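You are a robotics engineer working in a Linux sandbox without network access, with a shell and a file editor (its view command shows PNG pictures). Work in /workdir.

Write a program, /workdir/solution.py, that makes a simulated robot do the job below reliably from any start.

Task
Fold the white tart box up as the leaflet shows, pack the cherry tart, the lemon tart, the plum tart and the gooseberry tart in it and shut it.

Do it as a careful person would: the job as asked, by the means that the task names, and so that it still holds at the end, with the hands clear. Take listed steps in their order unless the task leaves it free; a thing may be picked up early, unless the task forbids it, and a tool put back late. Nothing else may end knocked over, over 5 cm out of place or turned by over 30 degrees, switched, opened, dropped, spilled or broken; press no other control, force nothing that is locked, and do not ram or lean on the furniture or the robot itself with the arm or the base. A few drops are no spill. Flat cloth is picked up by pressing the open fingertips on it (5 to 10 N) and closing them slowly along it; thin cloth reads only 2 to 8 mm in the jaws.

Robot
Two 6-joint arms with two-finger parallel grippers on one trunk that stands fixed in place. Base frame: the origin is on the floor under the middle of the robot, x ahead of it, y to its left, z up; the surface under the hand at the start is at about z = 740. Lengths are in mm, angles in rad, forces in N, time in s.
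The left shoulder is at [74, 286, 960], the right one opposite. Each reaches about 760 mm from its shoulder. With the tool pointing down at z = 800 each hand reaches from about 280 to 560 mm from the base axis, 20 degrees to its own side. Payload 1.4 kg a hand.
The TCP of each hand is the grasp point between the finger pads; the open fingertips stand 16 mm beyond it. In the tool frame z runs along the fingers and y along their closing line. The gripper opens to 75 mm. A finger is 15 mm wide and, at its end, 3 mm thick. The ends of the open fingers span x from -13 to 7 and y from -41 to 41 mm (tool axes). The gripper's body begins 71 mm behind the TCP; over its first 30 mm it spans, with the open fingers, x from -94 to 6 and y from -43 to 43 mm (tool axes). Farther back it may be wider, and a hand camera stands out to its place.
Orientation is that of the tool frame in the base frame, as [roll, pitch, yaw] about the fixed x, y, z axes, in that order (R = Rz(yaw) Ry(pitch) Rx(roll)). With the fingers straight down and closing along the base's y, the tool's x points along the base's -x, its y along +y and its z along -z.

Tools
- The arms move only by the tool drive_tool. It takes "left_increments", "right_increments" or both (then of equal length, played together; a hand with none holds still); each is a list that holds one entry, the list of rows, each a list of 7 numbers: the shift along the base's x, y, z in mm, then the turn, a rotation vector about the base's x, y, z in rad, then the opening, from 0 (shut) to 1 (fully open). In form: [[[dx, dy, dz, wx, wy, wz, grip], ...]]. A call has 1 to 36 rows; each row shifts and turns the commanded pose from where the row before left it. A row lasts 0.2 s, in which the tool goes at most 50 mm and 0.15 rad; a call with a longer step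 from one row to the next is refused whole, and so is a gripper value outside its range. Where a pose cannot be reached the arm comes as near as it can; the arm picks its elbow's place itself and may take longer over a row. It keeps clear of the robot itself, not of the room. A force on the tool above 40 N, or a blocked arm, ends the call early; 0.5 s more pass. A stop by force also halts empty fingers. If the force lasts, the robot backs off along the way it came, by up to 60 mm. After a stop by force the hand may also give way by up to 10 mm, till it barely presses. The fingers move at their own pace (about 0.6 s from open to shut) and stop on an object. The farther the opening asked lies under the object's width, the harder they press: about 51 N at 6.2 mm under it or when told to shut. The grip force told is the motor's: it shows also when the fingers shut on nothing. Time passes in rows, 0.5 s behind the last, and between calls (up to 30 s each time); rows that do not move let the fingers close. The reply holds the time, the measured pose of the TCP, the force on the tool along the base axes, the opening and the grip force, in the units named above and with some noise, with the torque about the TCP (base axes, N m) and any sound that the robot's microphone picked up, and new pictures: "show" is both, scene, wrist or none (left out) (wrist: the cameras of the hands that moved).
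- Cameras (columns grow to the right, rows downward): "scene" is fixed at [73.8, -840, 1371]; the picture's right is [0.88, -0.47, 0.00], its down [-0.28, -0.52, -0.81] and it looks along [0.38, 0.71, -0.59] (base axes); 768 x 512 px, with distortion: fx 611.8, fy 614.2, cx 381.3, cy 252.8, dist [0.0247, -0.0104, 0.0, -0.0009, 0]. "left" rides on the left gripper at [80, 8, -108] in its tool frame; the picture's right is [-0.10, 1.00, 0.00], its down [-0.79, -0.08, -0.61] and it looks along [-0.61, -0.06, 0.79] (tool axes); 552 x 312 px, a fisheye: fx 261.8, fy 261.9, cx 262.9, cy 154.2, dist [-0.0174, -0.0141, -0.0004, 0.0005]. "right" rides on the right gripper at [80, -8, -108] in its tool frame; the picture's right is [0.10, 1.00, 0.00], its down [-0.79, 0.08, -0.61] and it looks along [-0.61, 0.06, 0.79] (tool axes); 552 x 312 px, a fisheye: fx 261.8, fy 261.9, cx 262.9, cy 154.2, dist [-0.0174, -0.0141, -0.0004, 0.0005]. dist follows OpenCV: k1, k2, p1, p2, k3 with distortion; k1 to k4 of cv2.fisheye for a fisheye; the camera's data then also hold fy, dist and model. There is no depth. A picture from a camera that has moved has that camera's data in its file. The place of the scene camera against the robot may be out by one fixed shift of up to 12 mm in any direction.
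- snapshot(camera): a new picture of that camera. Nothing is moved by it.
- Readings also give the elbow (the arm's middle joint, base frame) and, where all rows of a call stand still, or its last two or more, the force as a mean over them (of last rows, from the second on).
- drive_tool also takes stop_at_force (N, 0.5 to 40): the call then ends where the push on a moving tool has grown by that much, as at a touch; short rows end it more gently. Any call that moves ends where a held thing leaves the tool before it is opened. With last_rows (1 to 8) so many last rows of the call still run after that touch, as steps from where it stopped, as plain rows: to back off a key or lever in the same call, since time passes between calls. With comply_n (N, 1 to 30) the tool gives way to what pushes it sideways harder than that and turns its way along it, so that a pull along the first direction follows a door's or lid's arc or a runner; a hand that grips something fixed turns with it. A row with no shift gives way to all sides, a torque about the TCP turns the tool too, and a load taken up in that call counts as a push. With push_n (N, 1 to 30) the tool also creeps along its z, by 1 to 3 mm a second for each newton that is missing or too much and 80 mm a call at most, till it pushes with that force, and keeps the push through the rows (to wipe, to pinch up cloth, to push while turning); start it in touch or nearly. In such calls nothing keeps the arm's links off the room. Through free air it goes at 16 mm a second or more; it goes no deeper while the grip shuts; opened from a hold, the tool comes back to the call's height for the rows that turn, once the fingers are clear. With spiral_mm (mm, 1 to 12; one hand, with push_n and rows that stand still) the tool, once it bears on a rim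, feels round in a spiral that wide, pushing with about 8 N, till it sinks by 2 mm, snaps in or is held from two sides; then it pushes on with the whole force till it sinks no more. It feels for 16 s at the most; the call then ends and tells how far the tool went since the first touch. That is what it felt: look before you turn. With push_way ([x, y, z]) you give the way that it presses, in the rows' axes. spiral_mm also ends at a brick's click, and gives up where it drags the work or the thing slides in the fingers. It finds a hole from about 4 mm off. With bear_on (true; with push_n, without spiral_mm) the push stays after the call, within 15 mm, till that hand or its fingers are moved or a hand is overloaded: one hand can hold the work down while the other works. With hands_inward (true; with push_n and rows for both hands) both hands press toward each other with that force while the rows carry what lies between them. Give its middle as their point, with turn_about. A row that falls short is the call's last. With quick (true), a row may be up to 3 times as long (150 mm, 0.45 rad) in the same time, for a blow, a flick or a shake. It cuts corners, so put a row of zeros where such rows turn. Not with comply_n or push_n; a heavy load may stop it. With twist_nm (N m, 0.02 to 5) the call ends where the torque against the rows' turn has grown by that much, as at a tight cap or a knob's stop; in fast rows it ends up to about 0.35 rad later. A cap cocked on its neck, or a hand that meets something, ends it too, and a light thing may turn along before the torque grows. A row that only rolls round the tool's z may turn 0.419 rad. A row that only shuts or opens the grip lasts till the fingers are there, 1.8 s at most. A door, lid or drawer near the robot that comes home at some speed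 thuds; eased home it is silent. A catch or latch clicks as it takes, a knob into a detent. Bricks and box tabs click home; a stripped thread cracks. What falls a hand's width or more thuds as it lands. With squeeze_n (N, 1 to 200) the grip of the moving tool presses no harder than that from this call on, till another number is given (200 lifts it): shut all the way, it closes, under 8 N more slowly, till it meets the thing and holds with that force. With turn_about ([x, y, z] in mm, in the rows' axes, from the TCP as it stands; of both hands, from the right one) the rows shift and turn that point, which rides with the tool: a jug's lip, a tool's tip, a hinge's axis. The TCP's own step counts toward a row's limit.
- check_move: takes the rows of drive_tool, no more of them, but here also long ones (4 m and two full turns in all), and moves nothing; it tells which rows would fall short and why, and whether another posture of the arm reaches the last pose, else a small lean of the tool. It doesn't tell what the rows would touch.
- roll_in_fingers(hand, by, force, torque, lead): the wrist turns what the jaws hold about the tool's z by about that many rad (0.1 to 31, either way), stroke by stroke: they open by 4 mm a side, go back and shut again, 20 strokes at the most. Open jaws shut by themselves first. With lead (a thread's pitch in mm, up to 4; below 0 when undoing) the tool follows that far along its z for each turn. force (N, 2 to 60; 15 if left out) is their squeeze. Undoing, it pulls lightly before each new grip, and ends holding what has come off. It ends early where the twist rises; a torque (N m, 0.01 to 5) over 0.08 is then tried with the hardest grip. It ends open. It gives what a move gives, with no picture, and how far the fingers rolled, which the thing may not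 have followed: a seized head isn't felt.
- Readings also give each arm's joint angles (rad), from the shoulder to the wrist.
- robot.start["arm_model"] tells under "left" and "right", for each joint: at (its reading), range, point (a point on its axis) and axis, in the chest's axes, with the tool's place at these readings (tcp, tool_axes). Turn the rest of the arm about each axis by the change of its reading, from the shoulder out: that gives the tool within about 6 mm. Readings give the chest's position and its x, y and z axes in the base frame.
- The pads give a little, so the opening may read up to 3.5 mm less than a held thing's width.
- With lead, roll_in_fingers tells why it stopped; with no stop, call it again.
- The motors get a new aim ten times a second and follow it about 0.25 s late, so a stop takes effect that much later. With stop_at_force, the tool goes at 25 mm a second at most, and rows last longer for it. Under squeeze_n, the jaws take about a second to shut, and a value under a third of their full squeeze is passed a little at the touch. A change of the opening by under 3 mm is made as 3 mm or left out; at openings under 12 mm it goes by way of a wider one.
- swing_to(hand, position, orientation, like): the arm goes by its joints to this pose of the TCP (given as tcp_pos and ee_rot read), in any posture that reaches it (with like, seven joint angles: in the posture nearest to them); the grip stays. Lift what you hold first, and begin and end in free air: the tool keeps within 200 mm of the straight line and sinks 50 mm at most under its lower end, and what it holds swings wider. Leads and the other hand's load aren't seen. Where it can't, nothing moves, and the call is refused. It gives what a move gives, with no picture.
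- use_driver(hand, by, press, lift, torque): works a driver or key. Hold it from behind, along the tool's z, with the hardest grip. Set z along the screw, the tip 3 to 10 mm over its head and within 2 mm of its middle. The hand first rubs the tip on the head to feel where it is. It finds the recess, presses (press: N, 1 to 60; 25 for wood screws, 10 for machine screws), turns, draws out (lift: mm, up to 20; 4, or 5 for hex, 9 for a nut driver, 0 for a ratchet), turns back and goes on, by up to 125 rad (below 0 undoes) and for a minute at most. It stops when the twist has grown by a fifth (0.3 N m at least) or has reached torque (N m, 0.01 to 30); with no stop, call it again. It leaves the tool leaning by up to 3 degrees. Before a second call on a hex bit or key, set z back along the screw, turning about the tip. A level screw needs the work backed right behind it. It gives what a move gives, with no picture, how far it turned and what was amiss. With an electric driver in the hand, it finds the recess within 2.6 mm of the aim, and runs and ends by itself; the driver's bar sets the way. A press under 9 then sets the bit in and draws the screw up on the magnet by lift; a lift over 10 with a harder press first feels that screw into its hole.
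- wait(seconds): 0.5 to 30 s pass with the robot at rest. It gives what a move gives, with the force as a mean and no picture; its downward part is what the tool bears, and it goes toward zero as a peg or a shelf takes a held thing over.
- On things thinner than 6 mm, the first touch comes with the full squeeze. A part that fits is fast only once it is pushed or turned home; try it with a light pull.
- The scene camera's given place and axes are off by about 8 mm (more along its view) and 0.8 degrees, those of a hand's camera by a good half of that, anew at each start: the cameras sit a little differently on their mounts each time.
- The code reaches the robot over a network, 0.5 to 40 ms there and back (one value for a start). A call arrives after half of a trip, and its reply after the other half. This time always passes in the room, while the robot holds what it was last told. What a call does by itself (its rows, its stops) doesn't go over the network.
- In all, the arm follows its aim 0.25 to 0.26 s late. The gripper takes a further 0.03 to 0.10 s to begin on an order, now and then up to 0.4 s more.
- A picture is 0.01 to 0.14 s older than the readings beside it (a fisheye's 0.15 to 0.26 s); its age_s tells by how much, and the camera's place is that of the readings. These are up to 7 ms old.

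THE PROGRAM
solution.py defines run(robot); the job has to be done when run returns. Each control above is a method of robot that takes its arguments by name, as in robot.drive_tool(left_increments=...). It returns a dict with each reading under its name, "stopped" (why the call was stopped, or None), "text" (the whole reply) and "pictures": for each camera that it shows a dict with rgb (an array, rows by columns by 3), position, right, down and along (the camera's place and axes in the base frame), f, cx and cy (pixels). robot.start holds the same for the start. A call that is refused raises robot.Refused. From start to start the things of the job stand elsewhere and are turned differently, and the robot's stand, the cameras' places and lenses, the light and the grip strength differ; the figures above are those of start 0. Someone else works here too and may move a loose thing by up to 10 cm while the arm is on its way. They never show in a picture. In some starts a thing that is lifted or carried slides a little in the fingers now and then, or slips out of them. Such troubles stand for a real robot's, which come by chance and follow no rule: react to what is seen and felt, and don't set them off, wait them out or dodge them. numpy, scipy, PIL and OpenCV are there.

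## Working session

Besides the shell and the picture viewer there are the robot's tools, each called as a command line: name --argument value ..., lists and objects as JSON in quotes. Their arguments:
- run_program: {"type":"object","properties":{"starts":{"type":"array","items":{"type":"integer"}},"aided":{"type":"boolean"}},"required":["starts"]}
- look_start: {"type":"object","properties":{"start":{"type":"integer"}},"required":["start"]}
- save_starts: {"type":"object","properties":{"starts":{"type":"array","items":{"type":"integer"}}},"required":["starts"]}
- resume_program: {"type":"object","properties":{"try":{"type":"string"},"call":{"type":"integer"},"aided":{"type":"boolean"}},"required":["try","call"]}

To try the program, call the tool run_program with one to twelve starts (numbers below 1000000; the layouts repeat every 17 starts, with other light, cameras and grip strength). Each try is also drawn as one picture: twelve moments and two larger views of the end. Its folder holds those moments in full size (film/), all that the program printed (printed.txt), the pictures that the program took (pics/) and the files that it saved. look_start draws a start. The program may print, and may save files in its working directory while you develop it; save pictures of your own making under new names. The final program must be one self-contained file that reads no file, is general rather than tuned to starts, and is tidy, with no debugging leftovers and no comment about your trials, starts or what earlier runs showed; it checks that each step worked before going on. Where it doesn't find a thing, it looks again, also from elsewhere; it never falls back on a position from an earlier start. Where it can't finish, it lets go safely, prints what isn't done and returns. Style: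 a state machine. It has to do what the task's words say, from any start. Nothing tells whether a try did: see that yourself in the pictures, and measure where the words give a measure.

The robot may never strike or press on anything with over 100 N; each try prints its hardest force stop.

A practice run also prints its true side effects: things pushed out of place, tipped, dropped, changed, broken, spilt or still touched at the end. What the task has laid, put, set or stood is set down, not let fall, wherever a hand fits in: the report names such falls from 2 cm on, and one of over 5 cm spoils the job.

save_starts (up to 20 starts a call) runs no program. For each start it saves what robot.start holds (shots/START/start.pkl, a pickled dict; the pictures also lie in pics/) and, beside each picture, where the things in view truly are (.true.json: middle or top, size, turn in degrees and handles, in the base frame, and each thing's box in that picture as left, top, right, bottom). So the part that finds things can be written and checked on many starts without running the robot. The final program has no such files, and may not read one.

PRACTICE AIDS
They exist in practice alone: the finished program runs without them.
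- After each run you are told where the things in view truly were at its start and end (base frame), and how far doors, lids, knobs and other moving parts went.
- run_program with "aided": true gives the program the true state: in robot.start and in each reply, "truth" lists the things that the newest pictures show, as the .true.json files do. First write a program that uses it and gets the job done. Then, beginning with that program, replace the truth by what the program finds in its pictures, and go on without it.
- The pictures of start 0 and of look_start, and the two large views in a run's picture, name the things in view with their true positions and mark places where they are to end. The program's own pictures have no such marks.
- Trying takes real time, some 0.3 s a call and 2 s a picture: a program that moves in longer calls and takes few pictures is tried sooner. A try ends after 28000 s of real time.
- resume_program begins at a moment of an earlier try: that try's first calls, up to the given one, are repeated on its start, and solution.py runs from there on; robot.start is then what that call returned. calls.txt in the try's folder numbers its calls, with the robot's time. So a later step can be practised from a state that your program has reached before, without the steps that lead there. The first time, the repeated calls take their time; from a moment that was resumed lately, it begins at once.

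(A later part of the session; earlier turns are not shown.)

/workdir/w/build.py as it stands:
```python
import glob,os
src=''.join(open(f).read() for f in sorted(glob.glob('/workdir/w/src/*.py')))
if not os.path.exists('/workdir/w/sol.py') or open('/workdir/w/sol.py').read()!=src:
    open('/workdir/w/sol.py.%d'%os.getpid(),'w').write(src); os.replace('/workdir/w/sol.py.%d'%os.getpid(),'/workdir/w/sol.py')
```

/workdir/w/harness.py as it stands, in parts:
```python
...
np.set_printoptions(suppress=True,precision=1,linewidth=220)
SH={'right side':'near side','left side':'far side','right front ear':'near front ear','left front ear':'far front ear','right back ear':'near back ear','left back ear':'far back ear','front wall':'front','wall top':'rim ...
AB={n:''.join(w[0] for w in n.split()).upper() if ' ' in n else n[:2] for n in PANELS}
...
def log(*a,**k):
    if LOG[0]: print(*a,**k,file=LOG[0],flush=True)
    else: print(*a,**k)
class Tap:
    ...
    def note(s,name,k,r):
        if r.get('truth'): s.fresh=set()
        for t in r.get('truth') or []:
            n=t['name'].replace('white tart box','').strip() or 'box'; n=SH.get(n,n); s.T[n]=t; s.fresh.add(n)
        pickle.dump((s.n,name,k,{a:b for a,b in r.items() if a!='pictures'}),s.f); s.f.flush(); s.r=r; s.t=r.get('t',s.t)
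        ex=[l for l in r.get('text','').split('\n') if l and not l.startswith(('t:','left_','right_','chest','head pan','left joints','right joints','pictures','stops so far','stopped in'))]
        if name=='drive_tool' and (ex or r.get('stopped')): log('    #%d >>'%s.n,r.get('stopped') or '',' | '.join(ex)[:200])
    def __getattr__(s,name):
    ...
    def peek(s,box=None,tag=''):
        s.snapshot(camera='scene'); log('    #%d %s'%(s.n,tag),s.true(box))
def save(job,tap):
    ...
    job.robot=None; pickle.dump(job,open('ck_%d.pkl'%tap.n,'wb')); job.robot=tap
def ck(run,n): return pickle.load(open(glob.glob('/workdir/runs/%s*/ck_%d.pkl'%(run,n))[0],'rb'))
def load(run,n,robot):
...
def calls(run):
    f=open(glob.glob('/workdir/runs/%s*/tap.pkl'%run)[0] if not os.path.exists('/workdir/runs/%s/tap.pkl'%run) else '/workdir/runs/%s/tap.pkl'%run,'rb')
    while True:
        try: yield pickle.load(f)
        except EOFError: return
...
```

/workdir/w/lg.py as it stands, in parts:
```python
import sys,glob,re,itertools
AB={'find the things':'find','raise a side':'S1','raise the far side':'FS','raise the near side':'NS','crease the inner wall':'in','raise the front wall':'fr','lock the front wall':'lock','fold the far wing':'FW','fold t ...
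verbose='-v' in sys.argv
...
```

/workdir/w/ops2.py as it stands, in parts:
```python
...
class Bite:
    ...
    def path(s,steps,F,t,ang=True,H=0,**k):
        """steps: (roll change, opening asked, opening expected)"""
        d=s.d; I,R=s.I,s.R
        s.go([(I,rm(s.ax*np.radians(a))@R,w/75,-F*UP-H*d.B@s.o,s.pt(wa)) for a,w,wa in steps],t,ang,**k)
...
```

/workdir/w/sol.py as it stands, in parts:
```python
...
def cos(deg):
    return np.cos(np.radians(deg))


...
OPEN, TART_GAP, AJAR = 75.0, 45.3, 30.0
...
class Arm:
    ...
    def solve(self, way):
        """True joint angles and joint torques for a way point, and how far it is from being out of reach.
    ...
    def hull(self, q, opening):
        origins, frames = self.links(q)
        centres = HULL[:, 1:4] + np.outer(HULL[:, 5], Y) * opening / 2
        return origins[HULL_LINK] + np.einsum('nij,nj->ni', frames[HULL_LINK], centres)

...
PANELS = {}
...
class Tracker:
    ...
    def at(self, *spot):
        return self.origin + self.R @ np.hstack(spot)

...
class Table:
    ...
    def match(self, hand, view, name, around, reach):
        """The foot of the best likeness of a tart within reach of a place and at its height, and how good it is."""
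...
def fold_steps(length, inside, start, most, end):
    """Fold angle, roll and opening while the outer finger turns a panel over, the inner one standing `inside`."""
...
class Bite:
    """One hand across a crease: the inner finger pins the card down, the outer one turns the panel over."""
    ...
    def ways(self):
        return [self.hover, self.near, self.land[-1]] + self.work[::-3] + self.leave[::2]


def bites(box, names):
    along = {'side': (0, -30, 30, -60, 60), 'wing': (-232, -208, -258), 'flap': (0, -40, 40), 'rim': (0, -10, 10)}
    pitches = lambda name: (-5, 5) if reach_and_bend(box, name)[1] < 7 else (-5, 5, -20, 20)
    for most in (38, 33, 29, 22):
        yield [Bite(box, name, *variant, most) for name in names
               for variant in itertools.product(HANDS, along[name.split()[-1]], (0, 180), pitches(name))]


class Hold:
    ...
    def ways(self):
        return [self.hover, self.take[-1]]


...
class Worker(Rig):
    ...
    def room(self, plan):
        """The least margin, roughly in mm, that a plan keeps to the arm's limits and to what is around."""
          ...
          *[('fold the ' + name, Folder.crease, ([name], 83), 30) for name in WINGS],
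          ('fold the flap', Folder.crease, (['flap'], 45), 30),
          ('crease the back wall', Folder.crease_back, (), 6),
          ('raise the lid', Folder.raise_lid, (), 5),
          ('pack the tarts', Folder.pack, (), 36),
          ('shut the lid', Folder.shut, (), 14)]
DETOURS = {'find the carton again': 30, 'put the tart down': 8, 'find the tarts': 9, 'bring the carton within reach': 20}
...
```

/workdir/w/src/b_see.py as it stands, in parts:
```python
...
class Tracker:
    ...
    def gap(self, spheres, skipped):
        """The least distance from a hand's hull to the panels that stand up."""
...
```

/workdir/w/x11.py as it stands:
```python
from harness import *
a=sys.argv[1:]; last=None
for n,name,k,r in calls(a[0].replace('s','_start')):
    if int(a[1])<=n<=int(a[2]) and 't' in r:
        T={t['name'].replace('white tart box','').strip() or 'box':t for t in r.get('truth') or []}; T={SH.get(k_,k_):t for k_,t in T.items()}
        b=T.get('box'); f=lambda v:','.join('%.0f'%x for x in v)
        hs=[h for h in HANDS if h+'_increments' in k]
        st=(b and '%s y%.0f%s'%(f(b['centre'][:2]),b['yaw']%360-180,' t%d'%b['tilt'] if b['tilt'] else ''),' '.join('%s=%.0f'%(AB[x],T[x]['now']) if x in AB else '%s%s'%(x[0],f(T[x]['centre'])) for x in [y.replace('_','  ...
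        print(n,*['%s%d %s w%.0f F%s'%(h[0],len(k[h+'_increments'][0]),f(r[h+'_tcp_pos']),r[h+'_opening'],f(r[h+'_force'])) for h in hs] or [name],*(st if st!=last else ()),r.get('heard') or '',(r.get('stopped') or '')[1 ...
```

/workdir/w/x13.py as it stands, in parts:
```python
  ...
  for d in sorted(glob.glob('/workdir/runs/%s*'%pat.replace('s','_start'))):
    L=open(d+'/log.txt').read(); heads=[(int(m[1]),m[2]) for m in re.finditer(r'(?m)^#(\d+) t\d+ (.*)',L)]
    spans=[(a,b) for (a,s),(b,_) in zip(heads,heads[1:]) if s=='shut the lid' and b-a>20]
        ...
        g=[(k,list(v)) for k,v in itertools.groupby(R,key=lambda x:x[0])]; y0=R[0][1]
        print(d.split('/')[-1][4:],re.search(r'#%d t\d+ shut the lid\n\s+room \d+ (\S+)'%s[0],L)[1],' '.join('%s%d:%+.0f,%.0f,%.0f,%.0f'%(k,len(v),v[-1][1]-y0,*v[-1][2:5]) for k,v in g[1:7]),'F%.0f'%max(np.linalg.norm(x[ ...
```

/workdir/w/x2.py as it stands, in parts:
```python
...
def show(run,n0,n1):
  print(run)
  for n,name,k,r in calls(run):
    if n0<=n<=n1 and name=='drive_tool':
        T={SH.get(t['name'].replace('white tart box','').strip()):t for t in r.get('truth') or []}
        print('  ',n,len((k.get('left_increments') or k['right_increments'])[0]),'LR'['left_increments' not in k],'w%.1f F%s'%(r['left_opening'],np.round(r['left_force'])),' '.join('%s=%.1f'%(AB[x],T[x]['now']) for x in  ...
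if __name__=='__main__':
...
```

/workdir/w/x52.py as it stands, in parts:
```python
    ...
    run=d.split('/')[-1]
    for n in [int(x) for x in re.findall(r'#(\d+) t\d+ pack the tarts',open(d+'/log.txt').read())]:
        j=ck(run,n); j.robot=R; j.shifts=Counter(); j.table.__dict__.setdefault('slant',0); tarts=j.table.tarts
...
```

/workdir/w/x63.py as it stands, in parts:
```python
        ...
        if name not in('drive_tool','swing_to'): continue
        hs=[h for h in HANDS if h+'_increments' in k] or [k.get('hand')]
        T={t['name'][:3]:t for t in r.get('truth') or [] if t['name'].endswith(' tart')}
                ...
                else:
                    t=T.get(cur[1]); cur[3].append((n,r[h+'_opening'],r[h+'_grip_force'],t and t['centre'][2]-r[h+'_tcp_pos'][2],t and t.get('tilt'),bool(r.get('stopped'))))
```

```bash
cd /workdir/w; export OMP_NUM_THREADS=1 OPENBLAS_NUM_THREADS=1; cat > x64.py <<'E'
from harness import *
import re
for pre in sys.argv[1:]:
  for d in sorted(glob.glob('/workdir/runs/%s*'%pre)):
    if not os.path.exists(d+'/log.txt'): continue
    run=os.path.basename(d); L=[l for l in open(d+'/log.txt') if 'head pan' not in l]
    st=[(int(m[1]),m[2]) for m in (re.match(r'#(\d+) t\d+ (.*)',l) for l in L) if m]
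    first=lambda s:next((n for n,x in st if x==s),None)
    marks={k:first(v) for k,v in dict(nw='fold the near wing',fl='fold the flap',ba='crease the back wall',lid='raise the lid',sh='shut the lid').items()}
    if not marks['sh']: continue
    T={}; at={}; jam=None; mx=0
    for n,name,k,r in calls(run):
        for t in r.get('truth') or []:
            nm=SH.get(t['name'].replace('white tart box','').strip())
            if nm: T[nm]=t['now']
        for key,m in marks.items():
            if m and n==m: at[key]=(T.get('near wing'),T.get('far wing'))
        if n>marks['sh']:
            if 'pre' not in at and T.get('back',0)>85 and T.get('lid',0)>25: at['pre']=(T.get('near wing'),T.get('far wing'),T.get('near side'),T.get('far side'))
            if n<marks['sh']+75: mx=max(mx,T.get('lid',0))
    try: j=ck(run,marks['ba']); est='%.0f,%.0f'%(j.box['near wing'],j.box['far wing'])
    except Exception as e: est='?'
    print(run.replace('_start','s'),' '.join('%s %s'%(k,','.join('%.0f'%x for x in v if x is not None)) for k,v in at.items() if k not in('sh','nw')),'est',est,'lid%.0f'%mx,'JAM' if mx<60 else '')
E
python x64.py 098 103 111 112 119 120
```

```text
098s10 fl 90,92 ba 90,92 lid 87,92 pre 87,92,89,89 est 91,91 lid93 
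098s15 fl 89,91 ba 89,91 lid 89,91 pre 89,91,89,89 est 92,91 lid92 
098s16 fl 87,91 ba 87,91 lid 85,91 pre 85,91,89,89 est 87,92 lid87 
098s2 fl 90,94 ba 90,94 lid 87,94 pre 87,94,89,89 est 91,93 lid92 
098s21 fl 91,93 ba 91,92 lid 89,92 pre 89,92,89,89 est 94,93 lid92 
098s22 fl 87,90 ba 87,90 lid 86,90 pre 86,90,89,89 est 88,89 lid93 
098s28 fl 83,89 ba 83,88 lid 83,88 pre 83,88,89,89 est 84,88 lid91 
098s29 fl 86,89 ba 86,89 lid 85,89 pre 85,89,89,89 est 87,88 lid92 
098s31 fl 87,91 ba 87,91 lid 85,91 pre 85,91,89,89 est 86,90 lid93 
098s45 fl 84,92 ba 84,92 lid 84,92 pre 84,92,89,89 est 85,91 lid92 
098s8 fl 89,87 ba 89,87 lid 85,87 pre 85,87,89,89 est 86,87 lid85 
103s103 fl 84,91 ba 84,91 lid 84,91 pre 84,91,89,89 est 85,89 lid93 
103s104 fl 89,92 ba 89,92 lid 87,92 pre 87,92,89,89 est 90,93 lid92 
103s105 fl 89,94 ba 89,93 lid 88,93 pre 88,93,89,89 est 93,93 lid93 
103s106 fl 86,91 ba 86,91 lid 85,91 pre 85,91,89,89 est 87,92 lid92 
103s107 fl 89,91 ba 89,91 lid 87,91 pre 87,91,89,89 est 90,91 lid92 
103s108 fl 88,90 ba 88,90 lid 87,90 pre 87,90,89,89 est 89,90 lid88 
103s109 fl 90,88 ba 90,88 lid 87,88 pre 87,88,89,89 est 90,88 lid92 
103s110 fl 88,88 ba 88,87 lid 85,87 pre 85,87,89,89 est 87,86 lid86 
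103s111 fl 88,90 ba 88,90 lid 87,90 pre 86,90,89,89 est 89,91 lid92 
103s112 fl 86,91 ba 86,91 lid 86,91 pre 86,91,89,89 est 87,90 lid93 
103s113 fl 87,88 ba 87,88 lid 86,88 pre 86,87,89,89 est 88,88 lid93 
103s114 fl 86,94 ba 86,94 lid 85,94 pre 85,94,89,89 est 87,93 lid93 
111s105 fl 92,92 ba 92,92 lid 86,92 pre 86,92,89,89 est 88,91 lid92 
111s108 fl 85,83 ba 85,83 lid 85,83 pre 85,83,89,89 est 86,84 lid87 
111s111 fl 85,88 ba 85,88 lid 85,88 pre 85,88,89,89 est 86,88 lid92 
111s112 fl 89,90 ba 89,90 lid 89,90 pre 89,90,89,89 est 90,90 lid94 
111s113 fl 82,85 ba 82,85 lid 82,85 pre 82,85,89,89 est 84,86 lid93 
111s115 fl 89,94 ba 89,92 lid 88,92 pre 88,92,89,89 est 94,92 lid92 
111s117 fl 88,88 ba 88,88 lid 87,88 pre 87,88,89,89 est 89,89 lid92 
111s118 fl 89,89 ba 89,89 lid 87,89 pre 87,89,89,89 est 90,89 lid93 
111s119 fl 92,84 ba 92,84 lid 89,84 pre 89,84,89,89 est 93,86 lid92 
111s130 fl 86,87 ba 86,87 lid 85,87 pre 85,87,89,89 est 87,87 lid92 
112s108 fl 87,88 ba 87,87 lid 84,87 pre 84,88,89,89 est 84,87 lid86 
112s116 fl 85,92 ba 85,92 lid 84,92 pre 84,92,89,89 est 85,91 lid93 
112s119 fl 86,91 ba 86,91 lid 86,91 pre 86,91,89,89 est 87,90 lid92 
112s120 fl 92,91 ba 92,91 lid 88,91 pre 88,91,89,89 est 92,90 lid93 
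112s121 fl 89,91 ba 89,91 lid 87,91 pre 87,91,89,89 est 89,92 lid92 
112s123 fl 88,93 ba 88,93 lid 87,93 pre 87,93,89,89 est 89,92 lid92 
112s124 fl 83,89 ba 83,89 lid 83,89 pre 83,89,89,89 est 82,90 lid93 
112s126 fl 85,92 ba 85,92 lid 85,92 pre 85,92,89,89 est 86,92 lid93 
112s127 fl 89,87 ba 89,87 lid 85,87 pre 85,87,89,89 est 85,87 lid86 
112s129 fl 82,93 ba 82,93 lid 82,93 pre 82,93,89,89 est 83,93 lid93 
112s131 fl 84,92 ba 84,92 lid 84,92 pre 84,92,89,89 est 84,89 lid93 
112s146 fl 87,85 ba 87,85 lid 86,85 pre 86,84,89,89 est 87,86 lid92 
119s210 fl 84,92 ba 84,92 lid 84,92 pre 84,92,89,89 est 85,91 lid88 
119s211 fl 94,92 ba 94,92 lid 89,92 pre 89,92,89,89 est 94,93 lid92 
119s213 fl 85,86 ba 85,86 lid 85,86 pre 85,86,89,89 est 86,87 lid92 
119s214 fl 92,92 ba 92,92 lid 88,92 pre 88,92,89,91 est 92,92 lid93 
119s215 fl 92,90 ba 92,90 lid 89,90 pre 89,90,89,89 est 94,90 lid93 
119s216 fl 87,89 ba 87,89 lid 86,89 pre 86,89,89,89 est 88,88 lid92 
119s217 fl 90,91 ba 90,91 lid 87,91 pre 87,91,89,89 est 90,89 lid88 
119s218 fl 88,90 ba 88,90 lid 86,90 pre 86,90,89,89 est 89,91 lid92 
119s219 fl 86,90 ba 86,90 lid 86,90 pre 86,90,89,89 est 87,90 lid93 
119s220 fl 90,87 ba 90,87 lid 87,87 pre 87,87,89,89 est 91,88 lid91 
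119s221 fl 84,91 ba 84,91 lid 84,91 pre 84,91,89,89 est 85,91 lid92 
120s212 fl 83,91 ba 83,90 lid 83,90 pre 83,90,89,89 est 83,90 lid89 
120s213 fl 85,90 ba 85,90 lid 85,90 pre 85,90,89,89 est 87,91 lid93 
120s215 fl 84,90 ba 84,89 lid 84,89 pre 84,89,89,89 est 85,88 lid92 
120s216 fl 91,91 ba 91,91 lid 88,91 pre 88,91,89,89 est 91,90 lid92 
120s222 fl 87,92 ba 87,74 lid 84,74 pre 84,74,89,89 est 85,89 lid41 JAM
120s223 fl 88,84 ba 87,84 lid 86,84 pre 86,84,89,89 est 88,85 lid92 
120s224 fl 91,92 ba 91,91 lid 89,91 pre 89,91,89,89 est 94,92 lid92 
120s225 fl 90,93 ba 90,93 lid 88,93 pre 88,93,89,89 est 91,92 lid93 
120s226 fl 88,88 ba 88,88 lid 87,88 pre 87,88,89,89 est 89,88 lid92 
120s227 fl 82,88 ba 82,88 lid 82,88 pre 82,88,89,89 est 83,88 lid40 JAM
120s228 fl 89,91 ba 88,91 lid 87,91 pre 87,91,89,89 est 89,92 lid92 
120s229 fl 89,91 ba 89,90 lid 88,90 pre 88,90,89,89 est 91,89 lid90 
```

```bash
cd /workdir/w; export OMP_NUM_THREADS=1 OPENBLAS_NUM_THREADS=1; python x11.py 120s227 641 659 "near wing" lid | cut -c1-200; python - <<'E'
from harness import *
p=PANELS['near wing']; print(p.length,p.hinge)
for start in (36,82):
    L=p.length; inside=min(OPEN-4-L*cos(start),L+9); print(inside,[tuple(np.round(s,1).tolist()) for s in fold_steps(L,inside,start,38,157)][::3], fold_steps(L,inside,start,38,157)[-1])
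j=ck('120_start227',650-2) if 0 else ck('120_start227',648)
b=Bite(j.box,'near wing','right',-232,180,5,38); print([(round(w.opening,1)) for w in b.work])
E
python x11.py 120s222 533 542 "far wing" flap lid | cut -c1-200
```

```text
642 r1 292,-244,806 w75 F0,0,0 357,3 y5 NW=36 li=0  
643 r2 289,-244,767 w75 F-0,-1,1  
644 r1 290,-244,768 w75 F-0,0,-1  
645 r11 298,-246,755 w75 F-5,0,21  
646 r20 338,-242,768 w19 F-2,0,18 357,3 y5 NW=146 li=0  
647 wait 357,3 y5 NW=141 li=0  
648 r27 291,-243,832 w75 F-0,-0,-0 357,3 y5 NW=82 li=0  
649 r2 301,-243,821 w75 F-1,0,1  
651 r1 305,-243,821 w75 F-0,1,-0  
652 r2 303,-243,769 w75 F-1,0,1  
653 r1 303,-243,767 w75 F0,0,1  
654 r9 311,-245,756 w75 F-4,0,16  
655 r16 338,-242,768 w32 F1,0,12 356,3 y5 NW=141 li=0  
656 wait 357,3 y5 NW=141 li=0  
657 r24 304,-243,831 w75 F0,0,-1 357,3 y5 NW=82 li=0  
658 r2 304,-242,822 w75 F-1,-0,1  
43.8 [ -77.5 -292.     0. ]
35.5650556463773 [(36.0, 0.0, 71.9), (42.0, 3.0, 70.5), (48.0, 5.9, 69.0), (54.0, 8.7, 67.2), (60.0, 11.5, 65.2), (66.0, 14.2, 62.9), (72.0, 16.7, 60.4), (78.0, 19.2, 57.8), (84.0, 23.7, 55.8), (90.0, 28.2, 53.6), (96.0, 32.7, 51.1), (102.0, 37.2, 48.5), (108.0, 38.0, 44.5), (114.0, 38.0, 40.1), (120.0, 38.0, 35.6), (126.0, 38.0, 31.1), (132.0, 38.0, 28.0), (138.0, 38.0, 25.7), (144.0, 38.0, 23.2), (150.0, 38.0, 20.7), (156.0, 38.0, 17.9)] (np.float64(156.0), 38, np.float64(17.883318173588126))
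52.8 [(82.0, 1.5, 61.5), (88.0, 6.0, 60.1), (94.0, 10.5, 58.4), (100.0, 15.0, 56.3), (106.0, 19.5, 53.9), (112.0, 24.0, 51.3), (118.0, 28.5, 48.1), (124.0, 32.4, 45.3), (130.0, 32.0, 42.3), (136.0, 31.3, 39.4), (142.0, 29.9, 36.6), (148.0, 27.9, 33.9), (154.0, 25.1, 31.3)] (np.float64(156.0), np.float64(23.92467063940975), np.float64(30.432673306366166))
[np.float64(60.0), np.float64(60.0), np.float64(60.0), np.float64(61.9), np.float64(61.9), np.float64(58.9), np.float64(58.9), np.float64(54.5), np.float64(54.5), np.float64(48.8), np.float64(45.3), np.float64(41.3), np.float64(37.5), np.float64(33.7), np.float64(30.3), np.float64(30.3)]
534 r1 392,-311,803 w75 F1,-0,-2 389,4 y3 FW=88 fl=14 li=0  
535 r2 395,-310,770 w75 F-0,-0,0  
536 r1 392,-308,769 w75 F1,0,-0  
537 r1 393,-309,771 w75 F-0,0,0  
538 r10 395,-302,756 w74 F2,-6,21 389,4 y3 FW=88 fl=14 li=-0  
539 r17 404,-273,768 w38 F-3,-4,20 398,28 y2 FW=76 fl=57 li=-0  
540 r26 393,-309,832 w74 F0,0,-1 396,30 y2 FW=74 fl=34 li=0  
541 r2 393,-295,819 w74 F1,-1,-0  
```

```bash
cd /workdir/w; export OMP_NUM_THREADS=1 OPENBLAS_NUM_THREADS=1; cat > x65.py <<'E'
from harness import *
import re
for pre in sys.argv[1:]:
  for d in sorted(glob.glob('/workdir/runs/%s*'%pre)):
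    if not os.path.exists(d+'/log.txt'): continue
    run=os.path.basename(d); L=[l for l in open(d+'/log.txt') if 'head pan' not in l]
    st=[(int(m[1]),m[2]) for m in (re.match(r'#(\d+) t\d+ (.*)',l) for l in L) if m]
    state=lambda n:[x for k,x in st if k<n][-1]
    T={}; o=[]; last=None; pend=None
    for n,name,k,r in calls(run):
        for t in r.get('truth') or []:
            nm=SH.get(t['name'].replace('white tart box','').strip())
            if nm: T[nm]=t['now']
        if n and name=='wait' and 'wing' in state(n):
            w=state(n)[9:]; h='right' if 'right_increments' in last else 'left'
            pend=[w,'%s%s w%.0f/%.0f g%.0f a%.0f'%(w[0],h[0],r[h+'_opening'],75*last[h+'_increments'][0][-1][6],r[h+'_grip_force'],T.get(w,-1))]
        if name=='snapshot' and pend: o.append(pend[1]+'>%.0f'%T[pend[0]]); pend=None
        if name=='drive_tool': last=k
    print(run.replace('_start','s'),' | '.join(o))
E
python x65.py 111 112 119 120
```

```text
111s105 fr w17/17 g0 a154>93 | nr w17/18 g0 a154>92
111s108 fr w19/19 g0 a143>83 | nr w18/19 g0 a143>85
111s111 fr w18/18 g0 a148>88 | nr w17/19 g0 a134>80 | nr w32/30 g0 a143>85
111s112 fr w17/18 g0 a152>90 | nr w43/16 g7 a81>42 | nr w18/20 g0 a149>89
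111s113 fr w20/21 g0 a148>87 | nr w15/16 g0 a139>82
111s115 fr w16/18 g0 a156>94 | nr w19/19 g0 a139>81 | nr w29/30 g0 a148>89
111s116 
111s117 fr w19/19 g0 a150>88 | nr w41/16 g7 a66>38 | nr w19/19 g0 a148>88
111s118 fr w30/31 g0 a149>89 | nr w17/17 g0 a149>89
111s119 fr w20/20 g0 a136>81 | fr w29/30 g0 a141>84 | nr w18/18 g0 a154>92
111s129 fr w16/18 g0 a156>93
111s130 fr w18/18 g0 a150>87 | nr w30/29 g0 a143>86
112s108 fr w34/32 g0 a146>88 | nr w21/21 g0 a146>87
112s116 fr w17/17 g0 a153>92 | nr w19/19 g0 a145>85
112s119 fr w17/18 g0 a152>91 | nr w20/21 g0 a144>86
112s120 fr w19/19 g0 a152>91 | nr w16/17 g0 a154>92
112s121 fr w17/18 g0 a152>91 | nr w18/19 g0 a148>89
112s123 fr w16/17 g0 a155>93 | nr w16/18 g0 a148>88
112s124 fr w18/18 g0 a152>89 | nr w15/16 g0 a139>83
112s126 fr w19/19 g0 a142>85 | fr w31/30 g0 a154>92 | nr w15/15 g0 a131>78 | nr w32/31 g0 a143>85
112s127 fr w17/18 g0 a146>88 | nr w18/19 g0 a148>89
112s129 fr w17/18 g0 a156>93 | nr w20/21 g0 a147>81 | nr w31/30 g0 a147>82
112s131 fr w30/29 g0 a154>92 | nr w14/16 g0 a140>84
112s146 fr w18/19 g0 a146>85 | nr w38/16 g12 a64>38 | nr w18/18 g0 a149>87
119s210 fr w17/17 g0 a154>93 | nr w21/21 g0 a141>84
119s211 fr w17/18 g0 a153>92 | nr w38/16 g7 a63>36 | nr w15/17 g0 a157>94
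119s212 fr w16/16 g0 a143>83 | nr w19/19 g0 a134>77 | nr w32/32 g0 a143>86
119s213 fr w18/19 g0 a144>86 | nr w16/18 g0 a142>85
119s214 fr w16/18 g0 a154>93 | nr w18/18 g0 a153>92
119s215 fr w19/19 g0 a151>91 | nr w36/16 g12 a68>40 | nr w21/21 g0 a137>82 | nr w29/30 g0 a153>92
119s216 fr w19/19 g0 a149>89 | nr w42/15 g7 a77>42 | nr w21/21 g0 a146>87
119s217 fr w17/17 g0 a153>92 | nr w41/16 g6 a65>38 | nr w18/18 g0 a150>90
119s218 fr w17/18 g0 a135>80 | fr w31/30 g0 a151>90 | nr w17/19 g0 a147>88
119s219 fr w32/32 g0 a150>90 | nr w18/18 g0 a148>86
119s220 fr w21/21 g0 a146>88 | nr w17/18 g0 a150>90
119s221 fr w16/17 g0 a153>92 | nr w19/19 g0 a144>84
120s212 fr w16/16 g0 a138>77 | fr w31/32 g0 a152>91 | nr w19/19 g0 a139>83
120s213 fr w18/18 g0 a151>91 | nr w19/19 g0 a134>80 | nr w32/30 g0 a143>85
120s215 fr w17/17 g0 a153>90 | nr w15/16 g0 a141>84
120s216 fr w30/29 g0 a152>91 | nr w16/18 g0 a151>91
120s222 fr w17/18 g0 a153>92 | nr w16/17 g0 a146>87
120s223 fr w19/19 g0 a145>84 | nr w16/17 g0 a146>88
120s224 fr w18/19 g0 a155>93 | nr w17/18 g0 a152>91
120s225 fr w20/19 g0 a146>85 | fr w29/30 g0 a155>93 | nr w15/16 g0 a133>79 | nr w30/31 g0 a151>90
120s226 fr w19/19 g0 a150>88 | nr w37/16 g10 a68>38 | nr w17/17 g0 a148>88
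120s227 fr w18/18 g0 a148>88 | nr w21/21 g0 a141>82 | nr w32/30 g0 a141>82
120s228 fr w18/17 g0 a152>91 | nr w18/18 g0 a148>89
120s229 fr w16/18 g0 a152>91 | nr w37/16 g9 a66>38 | nr w17/17 g0 a149>89
```

```bash
cd /workdir/w; export OMP_NUM_THREADS=1 OPENBLAS_NUM_THREADS=1; grep -n "def gap" -B2 -A22 src/b_see.py; python - <<'E'
from harness import *
j=ck('120_start222',519); j.robot=None
for n in (519,531):
    j=ck('120_start222',n)
    print(n,j.box.origin,j.box.yaw,j.table.tarts)
    for p in next(bites(j.box,['flap'])):
        r=j.room(p)
        if r>0:
            h=np.array([j.arms[p.hand].hull(j.arms[p.hand].solve(w)[0],w.opening) for w in p.ways()])
            print('  ',p.variant,'%.0f'%r,'boxgap %.0f'%j.box.gap(h,p.touched),'all-work %.0f'%j.box.gap(np.array([j.arms[p.hand].hull(j.arms[p.hand].solve(w)[0],w.opening) for w in p.work+p.leave]),p.touched))
E
grep -h "room .* flap(" ../runs/{098,103,111,112,119,120}*/log.txt | awk '{print $3}' | sort | uniq -c
```

```text
332-        return twin
333-
334:    def gap(self, spheres, skipped):
335-        """The least distance from a hand's hull to the panels that stand up."""
336-        least = np.inf
337-        local = (spheres - self.origin) @ self.R
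338-        for p, R, t in zip(PANELS.values(), *panel_frames(self.angles)):
339-            if p.name not in skipped and (p.outline @ R[2] + t[2]).max() > 10:
340-                c = (local - t) @ R
341-                away = np.linalg.norm(c - c.clip(p.outline.min(0), p.outline.max(0)), axis=-1)
342-                least = min(least, (away - HULL_RADIUS + 10 * (HULL[:, 5] != 0)).min())
343-        return least
344-
345-    def expect(self, name, angle, doubt, between=None):
346-        i = ANGLES + INDEX[name]
347-        self.angles[INDEX[name]] = angle
348-        self.P[i] = self.P[:, i] = 0
349-        self.P[i, i] = doubt ** 2
350-        if between:
351-            self.ranges[name] = between
352-
353-    def loosen(self, shift=0.0, yaw=0.0, folds=0.0):
354-        self.P[BOX:, BOX:] += np.diag(np.r_[0, 0, np.radians(yaw), shift, shift, 0, [folds] * len(PANELS)] ** 2)
355-
356-    def camera_in_tool(self, hand):
519 [383.5   2.4 739.8] 3.9462992779570323 {'plum': array([ 392.5, -387.5,  740. ]), 'gooseberry': array([ 532.5, -502.5,  740. ]), 'lemon': array([662.5, 295. , 740. ]), 'cherry': array([410.5, 308. , 740. ])}
   ('right', 0, 0, -5, 38) 20 boxgap 30 all-work 30
   ('right', 0, 0, 5, 38) 11 boxgap 41 all-work 41
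   ('right', -40, 0, -5, 38) 10 boxgap 34 all-work 34
   ('right', -40, 0, 5, 38) 15 boxgap 47 all-work 47
   ('right', 40, 0, -5, 38) 9 boxgap 9 all-work 9
   ('right', 40, 0, 5, 38) 14 boxgap 14 all-work 14
531 [382.4   2.3 739.8] 3.95781309834169 {'plum': array([ 392.5, -387.5,  740. ]), 'gooseberry': array([ 532.5, -502.5,  740. ]), 'lemon': array([662.5, 295. , 740. ]), 'cherry': array([410.5, 308. , 740. ])}
   ('right', 0, 0, -5, 38) 14 boxgap 23 all-work 23
   ('right', 0, 0, 5, 38) 20 boxgap 35 all-work 35
   ('right', 0, 0, -20, 38) 9 boxgap 9 all-work 9
   ('right', 0, 0, 20, 38) 19 boxgap 52 all-work 52
   ('right', -40, 0, -5, 38) 19 boxgap 31 all-work 31
   ('right', -40, 0, 5, 38) 15 boxgap 41 all-work 41
   ('right', -40, 0, -20, 38) 2 boxgap 2 all-work 2
   ('right', -40, 0, 20, 38) 16 boxgap 20 all-work 20
   ('right', 40, 0, -5, 38) 6 boxgap 6 all-work 6
   ('right', 40, 0, 5, 38) 3 boxgap 3 all-work 3
   ('right', 40, 0, 20, 38) 19 boxgap 19 all-work 19
     49 flap(right,-40,0,5,38)
      1 flap(right,0,0,-5,38)
     20 flap(right,0,0,5,38)
```

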